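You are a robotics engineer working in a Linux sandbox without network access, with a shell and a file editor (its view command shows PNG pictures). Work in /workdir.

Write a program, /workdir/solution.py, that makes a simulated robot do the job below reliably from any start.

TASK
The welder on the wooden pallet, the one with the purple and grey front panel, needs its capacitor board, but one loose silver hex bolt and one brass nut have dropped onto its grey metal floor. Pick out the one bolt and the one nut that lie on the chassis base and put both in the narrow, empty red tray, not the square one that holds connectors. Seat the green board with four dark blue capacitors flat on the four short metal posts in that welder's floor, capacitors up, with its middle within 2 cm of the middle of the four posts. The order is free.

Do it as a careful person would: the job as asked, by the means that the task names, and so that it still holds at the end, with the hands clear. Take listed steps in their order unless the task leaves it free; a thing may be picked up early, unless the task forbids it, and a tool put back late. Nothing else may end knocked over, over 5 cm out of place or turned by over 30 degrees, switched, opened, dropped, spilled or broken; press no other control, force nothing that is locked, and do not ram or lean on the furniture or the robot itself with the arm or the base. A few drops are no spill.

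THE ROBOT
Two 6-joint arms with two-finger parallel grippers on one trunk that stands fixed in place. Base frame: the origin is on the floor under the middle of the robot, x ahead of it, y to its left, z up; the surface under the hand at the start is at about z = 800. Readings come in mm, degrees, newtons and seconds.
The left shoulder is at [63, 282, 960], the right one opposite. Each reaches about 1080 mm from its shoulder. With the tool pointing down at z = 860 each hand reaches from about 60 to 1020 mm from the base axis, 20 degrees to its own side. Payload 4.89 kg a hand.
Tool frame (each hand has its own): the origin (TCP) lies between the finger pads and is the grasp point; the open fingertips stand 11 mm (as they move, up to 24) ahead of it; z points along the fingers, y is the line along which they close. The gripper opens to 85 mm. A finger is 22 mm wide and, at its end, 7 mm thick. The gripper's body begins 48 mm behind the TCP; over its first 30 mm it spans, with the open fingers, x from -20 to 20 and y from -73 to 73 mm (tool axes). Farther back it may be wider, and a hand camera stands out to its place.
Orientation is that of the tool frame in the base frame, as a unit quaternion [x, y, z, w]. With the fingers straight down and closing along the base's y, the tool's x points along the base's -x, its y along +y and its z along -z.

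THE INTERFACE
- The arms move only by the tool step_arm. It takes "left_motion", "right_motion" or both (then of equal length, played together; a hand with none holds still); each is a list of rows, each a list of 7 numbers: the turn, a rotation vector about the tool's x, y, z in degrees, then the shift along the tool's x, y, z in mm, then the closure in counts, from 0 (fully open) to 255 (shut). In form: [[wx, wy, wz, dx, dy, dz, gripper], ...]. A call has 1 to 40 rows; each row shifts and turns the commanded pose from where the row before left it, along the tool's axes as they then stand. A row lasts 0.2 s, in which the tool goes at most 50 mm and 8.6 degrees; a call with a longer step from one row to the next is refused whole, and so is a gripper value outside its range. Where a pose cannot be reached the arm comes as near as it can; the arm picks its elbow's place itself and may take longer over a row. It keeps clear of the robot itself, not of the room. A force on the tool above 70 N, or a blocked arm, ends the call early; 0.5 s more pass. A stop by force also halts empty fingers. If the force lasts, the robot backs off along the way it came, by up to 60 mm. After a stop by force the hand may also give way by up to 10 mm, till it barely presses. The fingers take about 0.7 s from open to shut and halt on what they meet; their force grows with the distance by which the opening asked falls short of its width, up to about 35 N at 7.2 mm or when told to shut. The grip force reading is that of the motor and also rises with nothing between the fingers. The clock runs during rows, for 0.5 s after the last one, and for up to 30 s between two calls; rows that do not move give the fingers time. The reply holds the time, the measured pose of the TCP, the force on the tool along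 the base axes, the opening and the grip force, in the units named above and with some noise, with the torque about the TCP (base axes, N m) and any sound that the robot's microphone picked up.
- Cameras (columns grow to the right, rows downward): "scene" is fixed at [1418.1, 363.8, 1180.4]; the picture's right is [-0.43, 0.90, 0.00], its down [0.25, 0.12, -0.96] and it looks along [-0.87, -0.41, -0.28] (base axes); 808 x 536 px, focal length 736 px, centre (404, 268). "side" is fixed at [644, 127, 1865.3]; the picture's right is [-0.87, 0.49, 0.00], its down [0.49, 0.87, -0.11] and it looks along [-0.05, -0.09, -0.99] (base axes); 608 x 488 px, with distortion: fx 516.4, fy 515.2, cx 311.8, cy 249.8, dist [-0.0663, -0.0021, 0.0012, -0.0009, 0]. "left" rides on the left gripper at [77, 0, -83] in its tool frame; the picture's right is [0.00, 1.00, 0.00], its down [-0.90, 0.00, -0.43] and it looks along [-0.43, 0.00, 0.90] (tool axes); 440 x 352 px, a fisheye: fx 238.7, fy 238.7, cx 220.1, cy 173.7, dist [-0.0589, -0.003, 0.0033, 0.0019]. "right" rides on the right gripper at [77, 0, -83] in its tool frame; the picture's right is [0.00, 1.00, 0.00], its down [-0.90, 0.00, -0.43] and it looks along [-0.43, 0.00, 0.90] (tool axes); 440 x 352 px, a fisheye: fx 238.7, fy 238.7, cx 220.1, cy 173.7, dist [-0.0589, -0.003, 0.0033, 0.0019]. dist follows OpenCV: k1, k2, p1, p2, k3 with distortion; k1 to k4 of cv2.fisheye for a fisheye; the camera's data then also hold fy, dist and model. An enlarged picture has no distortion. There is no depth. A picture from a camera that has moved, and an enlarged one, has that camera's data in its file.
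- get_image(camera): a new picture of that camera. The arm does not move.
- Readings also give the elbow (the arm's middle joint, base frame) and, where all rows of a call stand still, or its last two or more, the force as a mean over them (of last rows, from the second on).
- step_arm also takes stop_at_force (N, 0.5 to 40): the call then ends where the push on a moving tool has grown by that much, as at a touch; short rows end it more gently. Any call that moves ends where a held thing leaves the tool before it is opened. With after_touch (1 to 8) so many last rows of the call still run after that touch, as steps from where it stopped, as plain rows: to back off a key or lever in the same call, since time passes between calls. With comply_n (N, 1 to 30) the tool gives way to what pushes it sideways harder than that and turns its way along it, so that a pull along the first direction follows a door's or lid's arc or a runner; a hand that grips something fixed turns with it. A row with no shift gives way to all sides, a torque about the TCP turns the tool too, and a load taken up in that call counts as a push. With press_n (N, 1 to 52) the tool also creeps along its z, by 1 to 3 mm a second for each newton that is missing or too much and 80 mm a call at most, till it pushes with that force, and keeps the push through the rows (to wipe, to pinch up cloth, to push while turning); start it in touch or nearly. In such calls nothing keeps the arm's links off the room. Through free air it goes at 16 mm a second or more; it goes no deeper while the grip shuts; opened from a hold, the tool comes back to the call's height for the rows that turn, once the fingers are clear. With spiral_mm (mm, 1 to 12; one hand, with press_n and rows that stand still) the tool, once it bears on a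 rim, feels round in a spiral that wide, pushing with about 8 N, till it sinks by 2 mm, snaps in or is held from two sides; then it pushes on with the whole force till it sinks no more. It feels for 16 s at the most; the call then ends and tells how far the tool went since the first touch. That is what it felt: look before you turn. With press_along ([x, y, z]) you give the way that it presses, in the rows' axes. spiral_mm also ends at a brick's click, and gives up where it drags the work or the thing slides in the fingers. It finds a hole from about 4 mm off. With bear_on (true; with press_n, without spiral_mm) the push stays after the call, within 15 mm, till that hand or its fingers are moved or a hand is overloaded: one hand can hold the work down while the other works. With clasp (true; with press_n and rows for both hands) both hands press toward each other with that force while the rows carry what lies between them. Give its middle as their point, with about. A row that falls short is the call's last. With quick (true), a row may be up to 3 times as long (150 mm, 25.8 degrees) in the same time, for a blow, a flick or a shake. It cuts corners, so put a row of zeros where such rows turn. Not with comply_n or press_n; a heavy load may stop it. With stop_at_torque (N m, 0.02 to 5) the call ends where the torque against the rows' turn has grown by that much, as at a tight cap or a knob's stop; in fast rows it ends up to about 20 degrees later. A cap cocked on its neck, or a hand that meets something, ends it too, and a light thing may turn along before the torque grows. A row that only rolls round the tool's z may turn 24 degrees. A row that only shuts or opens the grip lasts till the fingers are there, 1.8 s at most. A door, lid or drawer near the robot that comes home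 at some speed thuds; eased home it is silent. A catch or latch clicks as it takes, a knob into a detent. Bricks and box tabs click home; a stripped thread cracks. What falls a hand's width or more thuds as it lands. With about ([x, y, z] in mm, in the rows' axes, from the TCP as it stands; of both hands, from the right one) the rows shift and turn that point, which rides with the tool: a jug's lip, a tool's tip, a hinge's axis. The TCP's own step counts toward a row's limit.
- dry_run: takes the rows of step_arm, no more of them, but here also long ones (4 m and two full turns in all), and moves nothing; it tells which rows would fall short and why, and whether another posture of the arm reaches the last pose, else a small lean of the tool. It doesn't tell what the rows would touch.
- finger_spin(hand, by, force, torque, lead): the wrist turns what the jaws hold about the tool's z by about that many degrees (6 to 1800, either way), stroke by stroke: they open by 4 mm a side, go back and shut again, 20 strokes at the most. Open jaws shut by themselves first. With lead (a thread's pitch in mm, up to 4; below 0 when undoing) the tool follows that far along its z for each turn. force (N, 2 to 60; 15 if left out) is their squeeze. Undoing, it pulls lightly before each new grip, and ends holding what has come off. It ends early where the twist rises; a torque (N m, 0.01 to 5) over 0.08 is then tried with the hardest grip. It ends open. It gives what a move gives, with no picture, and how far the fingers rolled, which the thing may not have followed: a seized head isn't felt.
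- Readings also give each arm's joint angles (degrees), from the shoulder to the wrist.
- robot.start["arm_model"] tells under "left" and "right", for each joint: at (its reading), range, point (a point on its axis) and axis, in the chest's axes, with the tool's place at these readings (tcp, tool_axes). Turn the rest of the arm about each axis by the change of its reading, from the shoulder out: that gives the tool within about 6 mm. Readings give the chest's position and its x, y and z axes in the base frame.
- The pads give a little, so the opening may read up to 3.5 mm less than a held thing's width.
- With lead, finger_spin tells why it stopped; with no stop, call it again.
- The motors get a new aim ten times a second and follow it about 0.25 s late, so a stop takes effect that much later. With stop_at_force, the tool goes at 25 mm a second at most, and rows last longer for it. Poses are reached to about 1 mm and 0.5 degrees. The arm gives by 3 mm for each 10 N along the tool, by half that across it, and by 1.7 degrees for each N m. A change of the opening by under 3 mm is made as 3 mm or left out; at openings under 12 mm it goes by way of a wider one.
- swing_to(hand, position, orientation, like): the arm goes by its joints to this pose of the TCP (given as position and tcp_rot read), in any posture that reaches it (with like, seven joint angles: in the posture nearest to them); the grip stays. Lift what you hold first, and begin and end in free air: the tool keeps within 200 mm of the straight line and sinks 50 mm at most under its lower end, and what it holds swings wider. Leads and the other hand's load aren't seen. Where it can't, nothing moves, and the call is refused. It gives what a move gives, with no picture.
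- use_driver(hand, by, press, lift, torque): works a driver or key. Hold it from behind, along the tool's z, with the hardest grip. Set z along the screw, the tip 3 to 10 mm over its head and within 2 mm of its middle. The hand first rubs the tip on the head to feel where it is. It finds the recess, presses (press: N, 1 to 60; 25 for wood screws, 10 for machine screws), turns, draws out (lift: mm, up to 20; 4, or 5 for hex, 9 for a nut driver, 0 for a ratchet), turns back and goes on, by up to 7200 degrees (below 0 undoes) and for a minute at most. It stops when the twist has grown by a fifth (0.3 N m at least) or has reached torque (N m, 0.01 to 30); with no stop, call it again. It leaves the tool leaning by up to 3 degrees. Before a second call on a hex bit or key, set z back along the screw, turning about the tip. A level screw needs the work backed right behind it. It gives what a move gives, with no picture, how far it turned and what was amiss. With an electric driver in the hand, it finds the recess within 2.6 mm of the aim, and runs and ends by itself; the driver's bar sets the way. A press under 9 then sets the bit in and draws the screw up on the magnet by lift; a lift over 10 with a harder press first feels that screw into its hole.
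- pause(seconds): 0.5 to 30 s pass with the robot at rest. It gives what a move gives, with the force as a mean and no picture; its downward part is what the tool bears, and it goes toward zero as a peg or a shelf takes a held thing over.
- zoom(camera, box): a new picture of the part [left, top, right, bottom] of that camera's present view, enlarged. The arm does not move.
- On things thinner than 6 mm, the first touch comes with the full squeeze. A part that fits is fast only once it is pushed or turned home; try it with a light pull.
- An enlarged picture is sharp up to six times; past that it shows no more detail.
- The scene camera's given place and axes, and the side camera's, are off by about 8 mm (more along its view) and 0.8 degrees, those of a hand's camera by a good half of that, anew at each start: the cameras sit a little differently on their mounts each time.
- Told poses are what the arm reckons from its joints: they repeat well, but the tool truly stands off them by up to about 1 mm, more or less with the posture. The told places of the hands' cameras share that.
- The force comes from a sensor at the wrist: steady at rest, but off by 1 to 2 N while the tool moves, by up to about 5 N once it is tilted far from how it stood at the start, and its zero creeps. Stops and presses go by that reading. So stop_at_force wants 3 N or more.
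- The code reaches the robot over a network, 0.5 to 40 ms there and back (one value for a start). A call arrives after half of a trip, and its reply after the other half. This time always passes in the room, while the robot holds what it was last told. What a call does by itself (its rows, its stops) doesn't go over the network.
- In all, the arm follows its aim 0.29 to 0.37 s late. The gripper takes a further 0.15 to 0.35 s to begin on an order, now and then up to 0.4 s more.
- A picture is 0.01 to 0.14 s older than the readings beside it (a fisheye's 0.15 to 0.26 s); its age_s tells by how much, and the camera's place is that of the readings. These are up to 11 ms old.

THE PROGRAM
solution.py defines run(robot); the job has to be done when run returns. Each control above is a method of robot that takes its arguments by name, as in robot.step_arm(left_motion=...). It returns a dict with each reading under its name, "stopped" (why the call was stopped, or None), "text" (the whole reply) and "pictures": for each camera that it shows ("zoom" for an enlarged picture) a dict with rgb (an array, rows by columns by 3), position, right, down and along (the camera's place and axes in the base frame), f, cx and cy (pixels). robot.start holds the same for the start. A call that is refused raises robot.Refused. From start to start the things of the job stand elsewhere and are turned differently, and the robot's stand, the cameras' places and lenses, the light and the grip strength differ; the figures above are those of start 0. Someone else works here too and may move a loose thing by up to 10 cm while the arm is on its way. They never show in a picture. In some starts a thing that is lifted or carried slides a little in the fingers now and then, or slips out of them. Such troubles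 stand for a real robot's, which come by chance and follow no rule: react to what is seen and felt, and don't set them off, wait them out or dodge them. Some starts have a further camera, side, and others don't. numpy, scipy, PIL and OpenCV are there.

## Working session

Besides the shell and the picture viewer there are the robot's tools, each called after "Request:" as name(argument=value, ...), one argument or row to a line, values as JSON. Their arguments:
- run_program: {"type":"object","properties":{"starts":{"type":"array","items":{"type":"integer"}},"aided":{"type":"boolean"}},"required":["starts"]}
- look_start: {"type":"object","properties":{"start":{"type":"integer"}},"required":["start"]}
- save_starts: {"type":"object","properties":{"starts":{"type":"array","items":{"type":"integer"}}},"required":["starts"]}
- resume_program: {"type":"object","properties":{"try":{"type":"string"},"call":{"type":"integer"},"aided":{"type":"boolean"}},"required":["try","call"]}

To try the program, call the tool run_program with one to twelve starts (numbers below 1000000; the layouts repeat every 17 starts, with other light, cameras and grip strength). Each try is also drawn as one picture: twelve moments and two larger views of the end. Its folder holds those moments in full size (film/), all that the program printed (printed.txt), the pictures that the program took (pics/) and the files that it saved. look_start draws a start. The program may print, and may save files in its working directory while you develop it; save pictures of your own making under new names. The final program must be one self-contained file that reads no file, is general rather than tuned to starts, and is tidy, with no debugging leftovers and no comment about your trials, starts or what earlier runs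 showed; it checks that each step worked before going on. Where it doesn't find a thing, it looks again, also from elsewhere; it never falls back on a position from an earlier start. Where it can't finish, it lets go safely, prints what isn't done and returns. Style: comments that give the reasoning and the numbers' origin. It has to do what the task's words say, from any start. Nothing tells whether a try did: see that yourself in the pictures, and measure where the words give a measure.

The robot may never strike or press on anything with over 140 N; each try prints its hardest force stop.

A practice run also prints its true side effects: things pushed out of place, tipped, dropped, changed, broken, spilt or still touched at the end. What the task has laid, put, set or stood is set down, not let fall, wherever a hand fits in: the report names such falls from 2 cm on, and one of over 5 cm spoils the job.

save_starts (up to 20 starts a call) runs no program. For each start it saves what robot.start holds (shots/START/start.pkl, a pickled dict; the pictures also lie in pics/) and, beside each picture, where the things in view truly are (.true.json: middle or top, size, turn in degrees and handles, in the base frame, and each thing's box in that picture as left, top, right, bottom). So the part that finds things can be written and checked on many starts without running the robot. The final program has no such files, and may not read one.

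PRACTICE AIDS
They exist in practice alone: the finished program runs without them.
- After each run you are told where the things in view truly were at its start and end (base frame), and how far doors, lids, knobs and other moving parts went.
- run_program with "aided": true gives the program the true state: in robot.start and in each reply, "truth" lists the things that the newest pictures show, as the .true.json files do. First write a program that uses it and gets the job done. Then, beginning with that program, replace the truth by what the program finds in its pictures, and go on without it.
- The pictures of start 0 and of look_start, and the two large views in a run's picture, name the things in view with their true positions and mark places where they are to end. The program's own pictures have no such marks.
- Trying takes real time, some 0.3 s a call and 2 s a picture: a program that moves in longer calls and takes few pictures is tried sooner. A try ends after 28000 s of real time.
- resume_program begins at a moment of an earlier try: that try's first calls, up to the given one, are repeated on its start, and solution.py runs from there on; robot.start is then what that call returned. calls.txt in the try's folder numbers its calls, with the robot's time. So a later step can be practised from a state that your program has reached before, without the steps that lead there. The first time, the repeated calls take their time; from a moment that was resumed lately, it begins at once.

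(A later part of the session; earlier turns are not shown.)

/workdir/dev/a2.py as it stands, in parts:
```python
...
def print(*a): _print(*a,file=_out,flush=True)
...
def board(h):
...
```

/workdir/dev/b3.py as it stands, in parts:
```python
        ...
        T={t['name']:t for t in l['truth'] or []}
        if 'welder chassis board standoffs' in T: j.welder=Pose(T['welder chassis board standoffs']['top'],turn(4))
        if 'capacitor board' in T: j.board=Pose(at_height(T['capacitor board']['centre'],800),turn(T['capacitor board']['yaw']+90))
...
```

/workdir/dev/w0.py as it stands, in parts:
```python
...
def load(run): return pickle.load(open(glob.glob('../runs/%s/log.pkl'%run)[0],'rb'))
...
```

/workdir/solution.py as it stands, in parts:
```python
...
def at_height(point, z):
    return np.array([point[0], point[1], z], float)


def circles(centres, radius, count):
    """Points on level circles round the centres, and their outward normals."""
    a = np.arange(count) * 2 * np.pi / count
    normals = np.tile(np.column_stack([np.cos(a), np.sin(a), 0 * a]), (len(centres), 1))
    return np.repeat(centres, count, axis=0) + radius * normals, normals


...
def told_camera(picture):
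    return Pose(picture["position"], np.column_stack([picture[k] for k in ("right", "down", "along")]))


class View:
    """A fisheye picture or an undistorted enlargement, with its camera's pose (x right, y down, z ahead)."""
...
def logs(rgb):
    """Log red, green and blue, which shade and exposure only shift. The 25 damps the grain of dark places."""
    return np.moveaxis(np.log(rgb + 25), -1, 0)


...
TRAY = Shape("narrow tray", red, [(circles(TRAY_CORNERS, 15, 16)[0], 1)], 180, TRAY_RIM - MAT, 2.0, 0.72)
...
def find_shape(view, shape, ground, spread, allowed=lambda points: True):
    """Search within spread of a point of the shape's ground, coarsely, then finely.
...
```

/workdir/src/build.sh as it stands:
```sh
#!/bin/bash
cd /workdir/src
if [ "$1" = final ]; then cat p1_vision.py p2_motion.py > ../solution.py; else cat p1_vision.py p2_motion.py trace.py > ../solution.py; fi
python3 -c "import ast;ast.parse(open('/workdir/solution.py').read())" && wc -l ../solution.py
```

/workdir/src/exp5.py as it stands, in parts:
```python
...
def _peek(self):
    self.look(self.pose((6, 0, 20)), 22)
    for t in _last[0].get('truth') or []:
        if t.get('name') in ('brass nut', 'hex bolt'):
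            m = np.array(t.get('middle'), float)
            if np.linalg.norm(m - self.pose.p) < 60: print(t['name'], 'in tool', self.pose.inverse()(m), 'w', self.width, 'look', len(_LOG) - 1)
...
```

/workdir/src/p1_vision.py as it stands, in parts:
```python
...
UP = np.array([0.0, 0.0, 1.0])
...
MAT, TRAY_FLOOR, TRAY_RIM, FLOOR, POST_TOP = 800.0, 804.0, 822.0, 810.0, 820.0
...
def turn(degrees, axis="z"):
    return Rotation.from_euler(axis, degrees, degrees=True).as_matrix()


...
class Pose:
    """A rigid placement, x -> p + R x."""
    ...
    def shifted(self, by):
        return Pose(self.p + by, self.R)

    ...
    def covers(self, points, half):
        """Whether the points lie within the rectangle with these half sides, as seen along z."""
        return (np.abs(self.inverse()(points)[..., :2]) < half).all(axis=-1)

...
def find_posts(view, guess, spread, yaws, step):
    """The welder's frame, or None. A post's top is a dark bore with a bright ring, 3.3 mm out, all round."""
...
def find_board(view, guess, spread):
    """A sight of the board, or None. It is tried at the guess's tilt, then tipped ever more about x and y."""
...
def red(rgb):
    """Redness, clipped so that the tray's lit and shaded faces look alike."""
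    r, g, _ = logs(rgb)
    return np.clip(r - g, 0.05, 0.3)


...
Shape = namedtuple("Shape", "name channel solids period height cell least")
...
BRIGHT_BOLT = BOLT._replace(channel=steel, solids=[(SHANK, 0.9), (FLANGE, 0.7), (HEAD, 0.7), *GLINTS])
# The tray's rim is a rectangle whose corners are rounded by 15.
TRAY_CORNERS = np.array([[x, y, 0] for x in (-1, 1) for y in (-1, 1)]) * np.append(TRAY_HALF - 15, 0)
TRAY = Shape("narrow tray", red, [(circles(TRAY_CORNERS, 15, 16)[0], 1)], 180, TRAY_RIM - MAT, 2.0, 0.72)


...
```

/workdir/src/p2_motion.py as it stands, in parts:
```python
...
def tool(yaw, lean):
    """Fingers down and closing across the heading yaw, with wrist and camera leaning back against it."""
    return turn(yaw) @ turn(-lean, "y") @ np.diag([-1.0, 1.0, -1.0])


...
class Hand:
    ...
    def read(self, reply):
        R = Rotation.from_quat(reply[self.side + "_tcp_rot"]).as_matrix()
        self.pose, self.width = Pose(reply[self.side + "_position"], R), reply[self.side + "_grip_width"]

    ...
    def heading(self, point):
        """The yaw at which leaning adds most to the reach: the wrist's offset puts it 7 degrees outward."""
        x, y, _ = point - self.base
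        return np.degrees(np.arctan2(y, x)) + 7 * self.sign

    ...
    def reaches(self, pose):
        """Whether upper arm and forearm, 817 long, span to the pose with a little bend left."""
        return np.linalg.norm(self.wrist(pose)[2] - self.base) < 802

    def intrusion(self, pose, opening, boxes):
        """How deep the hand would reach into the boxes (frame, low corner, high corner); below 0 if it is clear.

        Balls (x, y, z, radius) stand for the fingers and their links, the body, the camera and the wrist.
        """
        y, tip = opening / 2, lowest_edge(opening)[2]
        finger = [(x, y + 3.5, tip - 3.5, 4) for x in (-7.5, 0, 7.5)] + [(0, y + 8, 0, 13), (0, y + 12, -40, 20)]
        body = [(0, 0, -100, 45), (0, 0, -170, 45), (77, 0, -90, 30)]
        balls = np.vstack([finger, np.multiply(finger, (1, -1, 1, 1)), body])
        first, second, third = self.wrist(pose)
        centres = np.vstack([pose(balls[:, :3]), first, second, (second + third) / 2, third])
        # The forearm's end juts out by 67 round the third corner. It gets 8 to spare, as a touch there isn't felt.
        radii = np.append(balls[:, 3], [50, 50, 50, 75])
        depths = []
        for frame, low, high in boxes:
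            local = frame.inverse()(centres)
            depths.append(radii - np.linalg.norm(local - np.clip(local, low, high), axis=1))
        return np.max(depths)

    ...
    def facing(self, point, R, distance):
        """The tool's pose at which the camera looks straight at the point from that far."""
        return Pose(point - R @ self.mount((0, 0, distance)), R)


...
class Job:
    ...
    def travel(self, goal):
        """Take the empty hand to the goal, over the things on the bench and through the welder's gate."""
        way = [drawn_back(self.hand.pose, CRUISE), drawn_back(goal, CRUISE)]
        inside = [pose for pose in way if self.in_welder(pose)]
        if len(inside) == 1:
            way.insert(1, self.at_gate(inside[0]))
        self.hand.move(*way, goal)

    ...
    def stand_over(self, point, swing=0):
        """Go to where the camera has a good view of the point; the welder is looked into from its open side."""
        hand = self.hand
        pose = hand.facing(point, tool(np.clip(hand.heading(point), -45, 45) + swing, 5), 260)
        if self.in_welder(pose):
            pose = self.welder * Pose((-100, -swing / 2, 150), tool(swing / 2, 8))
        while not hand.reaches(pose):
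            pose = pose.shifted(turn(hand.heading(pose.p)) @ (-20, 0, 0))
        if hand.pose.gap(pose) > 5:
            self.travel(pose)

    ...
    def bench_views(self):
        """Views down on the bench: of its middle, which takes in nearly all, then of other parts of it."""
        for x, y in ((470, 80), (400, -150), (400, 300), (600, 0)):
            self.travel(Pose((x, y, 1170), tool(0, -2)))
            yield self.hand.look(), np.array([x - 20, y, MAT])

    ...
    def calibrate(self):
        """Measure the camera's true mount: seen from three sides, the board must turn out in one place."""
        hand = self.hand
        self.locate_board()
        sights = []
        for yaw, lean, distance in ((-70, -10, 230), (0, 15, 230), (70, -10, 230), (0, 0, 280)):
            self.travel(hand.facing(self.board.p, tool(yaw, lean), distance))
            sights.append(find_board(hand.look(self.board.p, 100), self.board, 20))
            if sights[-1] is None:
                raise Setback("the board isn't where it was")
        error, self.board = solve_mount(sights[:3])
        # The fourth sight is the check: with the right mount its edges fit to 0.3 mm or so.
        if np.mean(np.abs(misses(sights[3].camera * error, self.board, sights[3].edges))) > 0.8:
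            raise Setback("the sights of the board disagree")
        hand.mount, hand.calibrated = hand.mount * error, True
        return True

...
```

View /tmp/m.png

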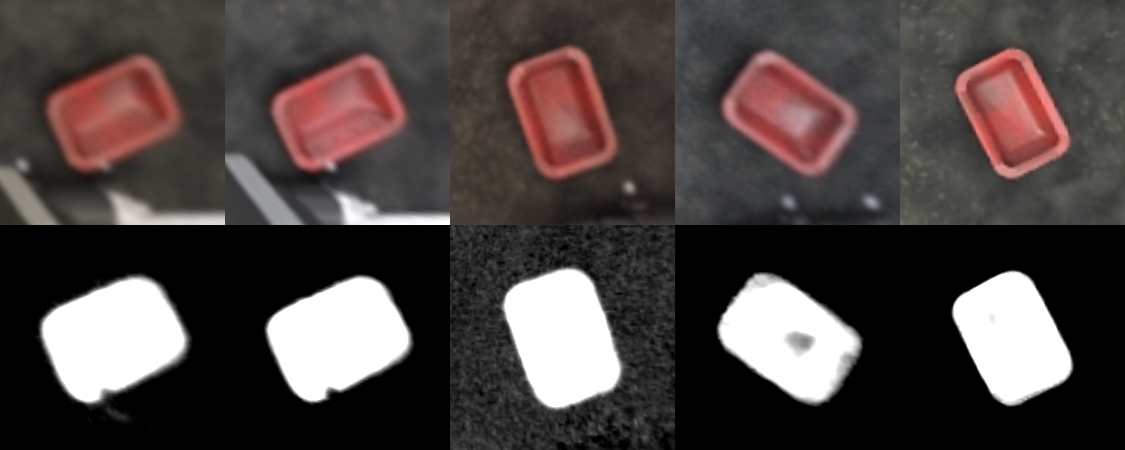

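```bash
cd /workdir && cat > /tmp/t/tray3.py <<'EOF'
import sys,pickle,importlib.util,numpy as np,json,glob,cv2,os,re
from PIL import Image
from multiprocessing import Pool
cv2.setNumThreads(1)
spec=importlib.util.spec_from_file_location('s','/workdir/solution.py'); S=importlib.util.module_from_spec(spec); spec.loader.exec_module(S)
def view(f):
    d=json.load(open(f[:-4]+'.json')); d['rgb']=np.array(Image.open(f).convert('RGB')); return S.View(d,S.told_camera(d)),d
TRUE={}
for L in range(17):
    for f in glob.glob(f'shots/{L}/pics/*.true.json'):
        for t in json.load(open(f))['things']:
            if t['name']=='red bolt tray': TRUE[L]=np.array(t['centre'],float)
def mk(lo,hi,med):
    def red(rgb):
        r,g,_=S.logs(rgb); x=r-g
        return np.clip(x-(np.median(x) if med else 0),lo,hi)
    return red
rim=S.circles(S.TRAY_CORNERS,15,16)[0]
def body(inset): return np.vstack([rim,S.circles(S.TRAY_CORNERS,15-inset,16)[0]-22*S.UP])
V={'old':S.TRAY,
   'med':S.TRAY._replace(channel=mk(.05,.35,1)),
   'med+w12':S.TRAY._replace(channel=mk(.05,.35,1),solids=[(body(12),1)]),
   'med.08+w12':S.TRAY._replace(channel=mk(.08,.35,1),solids=[(body(12),1)]),
   'med.08+w14':S.TRAY._replace(channel=mk(.08,.35,1),solids=[(body(14.5),1)])}
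def job(a):
    f,L=a; v,d=view(f); T=TRUE[L]; pos=np.array(d['position']); out={}
    for k,sh in V.items():
        if pos[2]>1240:
            mid=np.array([pos[0]+57,pos[1],800])
            s,p=S.find_shape(v,sh,S.at_height(T,800),25)
            n,_=S.find_shape(v,sh,mid,(300,500),lambda P:np.linalg.norm(P[...,:2]-T[:2],axis=-1)>110)
            out[k]=('bench' if pos[1]>0 else 'side',s,n,np.linalg.norm(p.p[:2]-T[:2]))
        else:
            s,p=S.find_shape(v,sh,S.at_height(T,800),120); out[k]=('held',s,0,np.linalg.norm(p.p[:2]-T[:2]))
    return f,out
jobs=[]
for r in sorted(glob.glob('runs/01[247]_start*')):
    L=int(r.split('start')[1])%17; b=[];h=[];sd=[]
    for f in sorted(glob.glob(r+'/pics/*right.png'))+sorted(glob.glob(r+'/pics/*left.png')):
        if '/000_' in f: continue
        pos=np.array(json.load(open(f[:-4]+'.json'))['position'])
        if pos[2]>1240: (b if pos[1]>0 else sd).append(f)
        elif pos[2]<960 and np.linalg.norm(pos[:2]-TRUE[L][:2])<135: h.append(f)
    jobs+=[(f,L) for f in b[1:2]+b[-1:]+sd[:1]+h[:2]]
with Pool(2) as P: R=P.map(job,jobs)
for kind in ('bench','side','held'):
    for k in V:
        a=np.array([o[k][1:] for f,o in R if o[k][0]==kind])
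        print(kind,k,len(a),'true low',np.sort(a[:,0])[:4].round(2),'med',np.median(a[:,0]).round(2),'false high',np.sort(a[:,1])[-3:].round(2),'err med/max',np.median(a[:,2]).round(1),a[:,2].max().round(1))
EOF
timeout 570 python3 /tmp/t/tray3.py
```

```text
bench old 54 true low [0.96 1.01 1.03 1.06] med 1.19 false high [0.87 0.92 0.92] err med/max 5.6 10.4
bench med 54 true low [1.07 1.1  1.14 1.15] med 1.23 false high [0.88 0.89 0.89] err med/max 5.6 10.4
bench med+w12 54 true low [1.15 1.16 1.16 1.17] med 1.23 false high [0.86 0.86 0.87] err med/max 5.6 11.7
bench med.08+w12 54 true low [1.13 1.14 1.14 1.15] med 1.21 false high [0.83 0.83 0.83] err med/max 5.6 11.7
bench med.08+w14 54 true low [1.1  1.13 1.13 1.14] med 1.2 false high [0.84 0.84 0.85] err med/max 5.6 10.4
side old 1 true low [0.89] med 0.89 false high [0.73] err med/max 27.3 27.3
side med 1 true low [0.89] med 0.89 false high [0.69] err med/max 5.1 5.1
side med+w12 1 true low [1.12] med 1.12 false high [0.71] err med/max 4.1 4.1
side med.08+w12 1 true low [1.12] med 1.12 false high [0.68] err med/max 4.1 4.1
side med.08+w14 1 true low [1.07] med 1.07 false high [0.68] err med/max 4.1 4.1
held old 53 true low [0.85 0.87 0.91 0.91] med 1.07 false high [0. 0. 0.] err med/max 4.1 8.6
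held med 53 true low [0.86 0.9  0.92 0.93] med 1.09 false high [0. 0. 0.] err med/max 4.1 8.6
held med+w12 53 true low [0.86 0.9  0.92 0.93] med 1.09 false high [0. 0. 0.] err med/max 4.1 8.6
held med.08+w12 53 true low [0.84 0.88 0.89 0.91] med 1.06 false high [0. 0. 0.] err med/max 4.1 8.6
held med.08+w14 53 true low [0.84 0.88 0.89 0.91] med 1.06 false high [0. 0. 0.] err med/max 4.1 8.6
```

```bash
cd /workdir/src && python3 - <<'EOF'
def sub(path, pairs):
    s = open(path).read()
    for a, b in pairs:
        assert s.count(a) == 1, (s.count(a), a)
        s = s.replace(a, b)
    open(path, "w").write(s)
sub("p1_vision.py", [
('''    """Redness, clipped so that the tray's lit and shaded faces look alike."""
    r, g, _ = logs(rgb)
    return np.clip(r - g, 0.05, 0.3)
''', '''    """Redness over that of the mat, which fills most of a chart. Clipped, lit and shaded faces look alike."""
    r, g, _ = logs(rgb)
    return np.clip(r - g - np.median(r - g), 0.05, 0.35)
'''),
('''# The tray's rim is a rectangle whose corners are rounded by 15.
''', '''# The tray's rim is a rectangle whose corners are rounded by 15. Its walls slope in by 12 to its foot.
'''),
('''TRAY = Shape("narrow tray", red, [(circles(TRAY_CORNERS, 15, 16)[0], 1)], 180, TRAY_RIM - MAT, 2.0, 0.72)
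''', '''TRAY_BODY = np.vstack([circles(TRAY_CORNERS, 15, 16)[0], circles(TRAY_CORNERS + (MAT - TRAY_RIM) * UP, 3, 16)[0]])
TRAY = Shape("narrow tray", red, [(TRAY_BODY, 1)], 180, TRAY_RIM - MAT, 2.0, 0.72)
'''),
])
sub("p2_motion.py", [
('''    def intrusion(self, pose, opening, boxes):
''', '''    def within_reach(self, pose):
        """The pose, drawn toward the shoulder as far as the reach needs."""
        while not self.reaches(pose):
            pose = pose.shifted(turn(self.heading(pose.p)) @ (-20, 0, 0))
        return pose

    def intrusion(self, pose, opening, boxes):
'''),
('''        while not hand.reaches(pose):
            pose = pose.shifted(turn(hand.heading(pose.p)) @ (-20, 0, 0))
        if hand.pose.gap(pose) > 5:
''', '''        pose = hand.within_reach(pose)
        if hand.pose.gap(pose) > 5:
'''),
('''            self.travel(Pose((x, y, 1170), tool(0, -2)))
''', '''            self.travel(self.hand.within_reach(Pose((x, y, 1170), tool(0, -2))))
'''),
('''            self.travel(hand.facing(self.board.p, tool(yaw, lean), distance))
''', '''            self.travel(hand.within_reach(hand.facing(self.board.p, tool(yaw, lean), distance)))
'''),
])
EOF
./build.sh final; cd /workdir; cat > /tmp/t/margin.py <<'EOF'
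import importlib.util,numpy as np,json,glob,cv2
from PIL import Image
from multiprocessing import Pool
cv2.setNumThreads(1)
spec=importlib.util.spec_from_file_location('s','/workdir/solution.py'); S=importlib.util.module_from_spec(spec); spec.loader.exec_module(S)
def view(f):
    d=json.load(open(f[:-4]+'.json')); d['rgb']=np.array(Image.open(f).convert('RGB')); return S.View(d,S.told_camera(d))
TR={}
for L in range(17):
    for f in glob.glob(f'shots/{L}/pics/*.true.json'):
        for t in json.load(open(f))['things']: TR[L,t['name']]=(np.array(t.get('centre',t.get('top')),float),t.get('yaw'))
vals=[]; fp=S.find_pattern
def rec(*a):
    r=fp(*a); vals.append(r[0]); return r
S.find_pattern=rec
def job(r):
    L=int(r.split('start')[1])%17; W=TR[L,'welder chassis board standoffs'][0]; T,ty=TR[L,'red bolt tray']; o={}
    Z=[(f,np.array(json.load(open(f[:-4]+'.json'))['position'])) for f in sorted(glob.glob(r+'/pics/*zoom.png'))]
    Wz=[f for f,p in Z if p[0]>630 and p[1]<30 and (p[2]>1180 or abs(p[0]-W[0])<200)]
    k=[i for i,f in enumerate(Wz) if json.load(open(f[:-4]+'.json'))['position'][2]>1150][0]; Wz=Wz[k:]
    S.find_posts(view(Wz[0]),S.Pose((900,-100,820)),100,range(-30,31),0.7); o['posts rough']=vals[-1]/0.24
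    wel=S.find_posts(view(Wz[1]),S.Pose(W,S.turn(4)),14,np.arange(-3,3.1,.25),.35); o['posts fine']=vals[-1]/0.24
    gap=lambda P:np.linalg.norm((P[...,None,:]-wel(S.POSTS))[...,:2],axis=-1).min(-1)>8
    def sc(f,shapes,c,z,sp,al=lambda P:True): return max(S.find_shape(view(f),s,S.at_height(c,z),sp,al)[0] for s in shapes)
    n,b=TR[L,'brass nut'][0],TR[L,'hex bolt'][0]; B=(S.BOLT,S.TINTED_BOLT)
    for i,t in enumerate(('far','50','15')):
        o['nut '+t]=sc(Wz[2+i],(S.NUT,),n,810,15)
        if len(Wz)>7: o['bolt '+t]=sc(Wz[5+i],B,b,810,15)
    o['FALSE bolt far']=sc(Wz[5],B,W,810,110,lambda P:wel.covers(P,S.FLOOR_HALF)&gap(P)&(np.linalg.norm((P-b)[...,:2],axis=-1)>22))
    o['FALSE nut far']=sc(Wz[5],(S.NUT,),W,810,110,lambda P:wel.covers(P,S.FLOOR_HALF)&gap(P))
    Tz=[f for f,p in Z if p[2]<1100 and np.linalg.norm(p[:2]-T[:2])<190 and p[1]>T[1]-170]
    tray=S.Pose(T,S.turn(ty+90)); al=lambda P:tray.covers(P,S.TRAY_INSIDE)
    o['tray nut']=max(sc(f,(S.NUT,),T,804,55,al) for f in Tz[-4:]); o['tray bolt']=max(sc(f,(S.BRIGHT_BOLT,),T,804,55,al) for f in Tz[-4:])
    return r.split('start')[1],o
def safe(r):
    try: return job(r)
    except Exception as e: return r+repr(e),{}
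with Pool(2) as P: R=P.map(safe,sorted(glob.glob('runs/01[247]_start*')))
print([r for r,o in R if not o])
for k in R[0][1]:
    a=sorted((round(float(o[k]),2),r) for r,o in R if k in o)
    print(k,'median',a[len(a)//2][0],a[-3:] if 'FALSE' in k else a[:4])
EOF
timeout 560 python3 /tmp/t/margin.py
```

```text
1077 ../solution.py
['runs/014_start3410AttributeError("\'NoneType\' object has no attribute \'covers\'")', "runs/017_start5101IndexError('list index out of range')"]
posts rough median 2.95 [(1.94, '5102'), (2.15, '3406'), (2.38, '3408'), (2.38, '5108')]
posts fine median 2.63 [(1.66, '3400'), (1.71, '5107'), (1.87, '5111'), (1.98, '3413')]
nut far median 2.27 [(2.15, '5107'), (2.21, '2051'), (2.21, '5111'), (2.23, '2041')]
bolt far median 1.39 [(1.23, '2051'), (1.27, '3400'), (1.33, '2045'), (1.34, '2043')]
nut 50 median 2.23 [(2.17, '2051'), (2.17, '5107'), (2.18, '5111'), (2.2, '2055')]
bolt 50 median 1.36 [(1.18, '2051'), (1.22, '5107'), (1.24, '3406'), (1.3, '5109')]
nut 15 median 2.25 [(2.18, '5107'), (2.19, '5111'), (2.2, '2051'), (2.21, '5115')]
bolt 15 median 1.34 [(0.95, '3406'), (1.16, '3400'), (1.18, '2041'), (1.23, '2051')]
FALSE bolt far median 0.88 [(0.95, '2043'), (0.95, '3413'), (0.96, '5107')]
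FALSE nut far median 0.0 [(0.17, '5105'), (0.22, '5108'), (0.24, '5102')]
tray nut median 1.93 [(1.12, '3408'), (1.37, '3406'), (1.37, '5109'), (1.44, '5104')]
tray bolt median 1.22 [(0.95, '3416'), (1.07, '2055'), (1.08, '5109'), (1.12, '5111')]
```

```bash
cd /workdir && grep -h "find_board" runs/01[2356]_start*/trace.txt | grep -o "share [0-9.]*\|-> None" | sort | uniq -c | head -8; cat > /tmp/t/board.py <<'EOF'
import importlib.util,numpy as np,json,glob,cv2
from PIL import Image
from multiprocessing import Pool
cv2.setNumThreads(1)
spec=importlib.util.spec_from_file_location('s','/workdir/solution.py'); S=importlib.util.module_from_spec(spec); spec.loader.exec_module(S)
def view(f):
    d=json.load(open(f[:-4]+'.json')); d['rgb']=np.array(Image.open(f).convert('RGB')); return S.View(d,S.told_camera(d))
TR={}
for L in range(17):
    for f in glob.glob(f'shots/{L}/pics/*.true.json'):
        for t in json.load(open(f))['things']: TR[L,t['name']]=np.array(t.get('centre',t.get('top')),float)
def job(r):
    L=int(r.split('start')[1])%17; Z=sorted(glob.glob(r+'/pics/*zoom.png')); W=TR[L,'welder chassis board standoffs']
    a=S.find_board(view(Z[0]),S.Pose(S.at_height(TR[L,'capacitor board'],800)),30)
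    b=S.find_board(view(Z[-1]),S.Pose(W,S.turn(4)),30)
    return r.split('start')[1],a and round(float(a.share),2),b and round(float(b.share),2)
with Pool(2) as P: R=P.map(job,sorted(glob.glob('runs/01[47]_start*')))
print(R)
EOF
timeout 400 python3 /tmp/t/board.py; diff <(cat src/p1_vision.py src/p2_motion.py) solution.py && echo "solution.py is the clean build"; awk 'length > 120' solution.py | wc -l
```

```text
     11 -> None
      1 share 0.74
      2 share 0.77
      4 share 0.78
      5 share 0.79
      5 share 0.80
      5 share 0.81
      6 share 0.82
[('3400', 0.97, 0.97), ('3404', 0.91, 0.98), ('3406', 0.97, 0.77), ('3408', 0.89, 0.87), ('3410', 0.99, 0.89), ('3412', 0.88, 0.86), ('3413', 0.98, 0.88), ('3414', 1.0, 0.93), ('3416', 0.98, 0.95), ('5101', 0.96, 0.93), ('5102', 0.97, 0.82), ('5103', 0.97, 0.96), ('5104', 0.92, 0.95), ('5105', 0.99, 0.98), ('5107', 0.88, 0.83), ('5108', 0.93, 0.91), ('5109', 0.95, 0.89), ('5111', 0.98, 0.92), ('5115', 0.93, 0.89)]
solution.py is the clean build
0
```

```bash
cd /workdir && cp solution.py final_018.py && md5sum solution.py
```

```text
4b62048b0ff830070078029c9061dd92  solution.py
```

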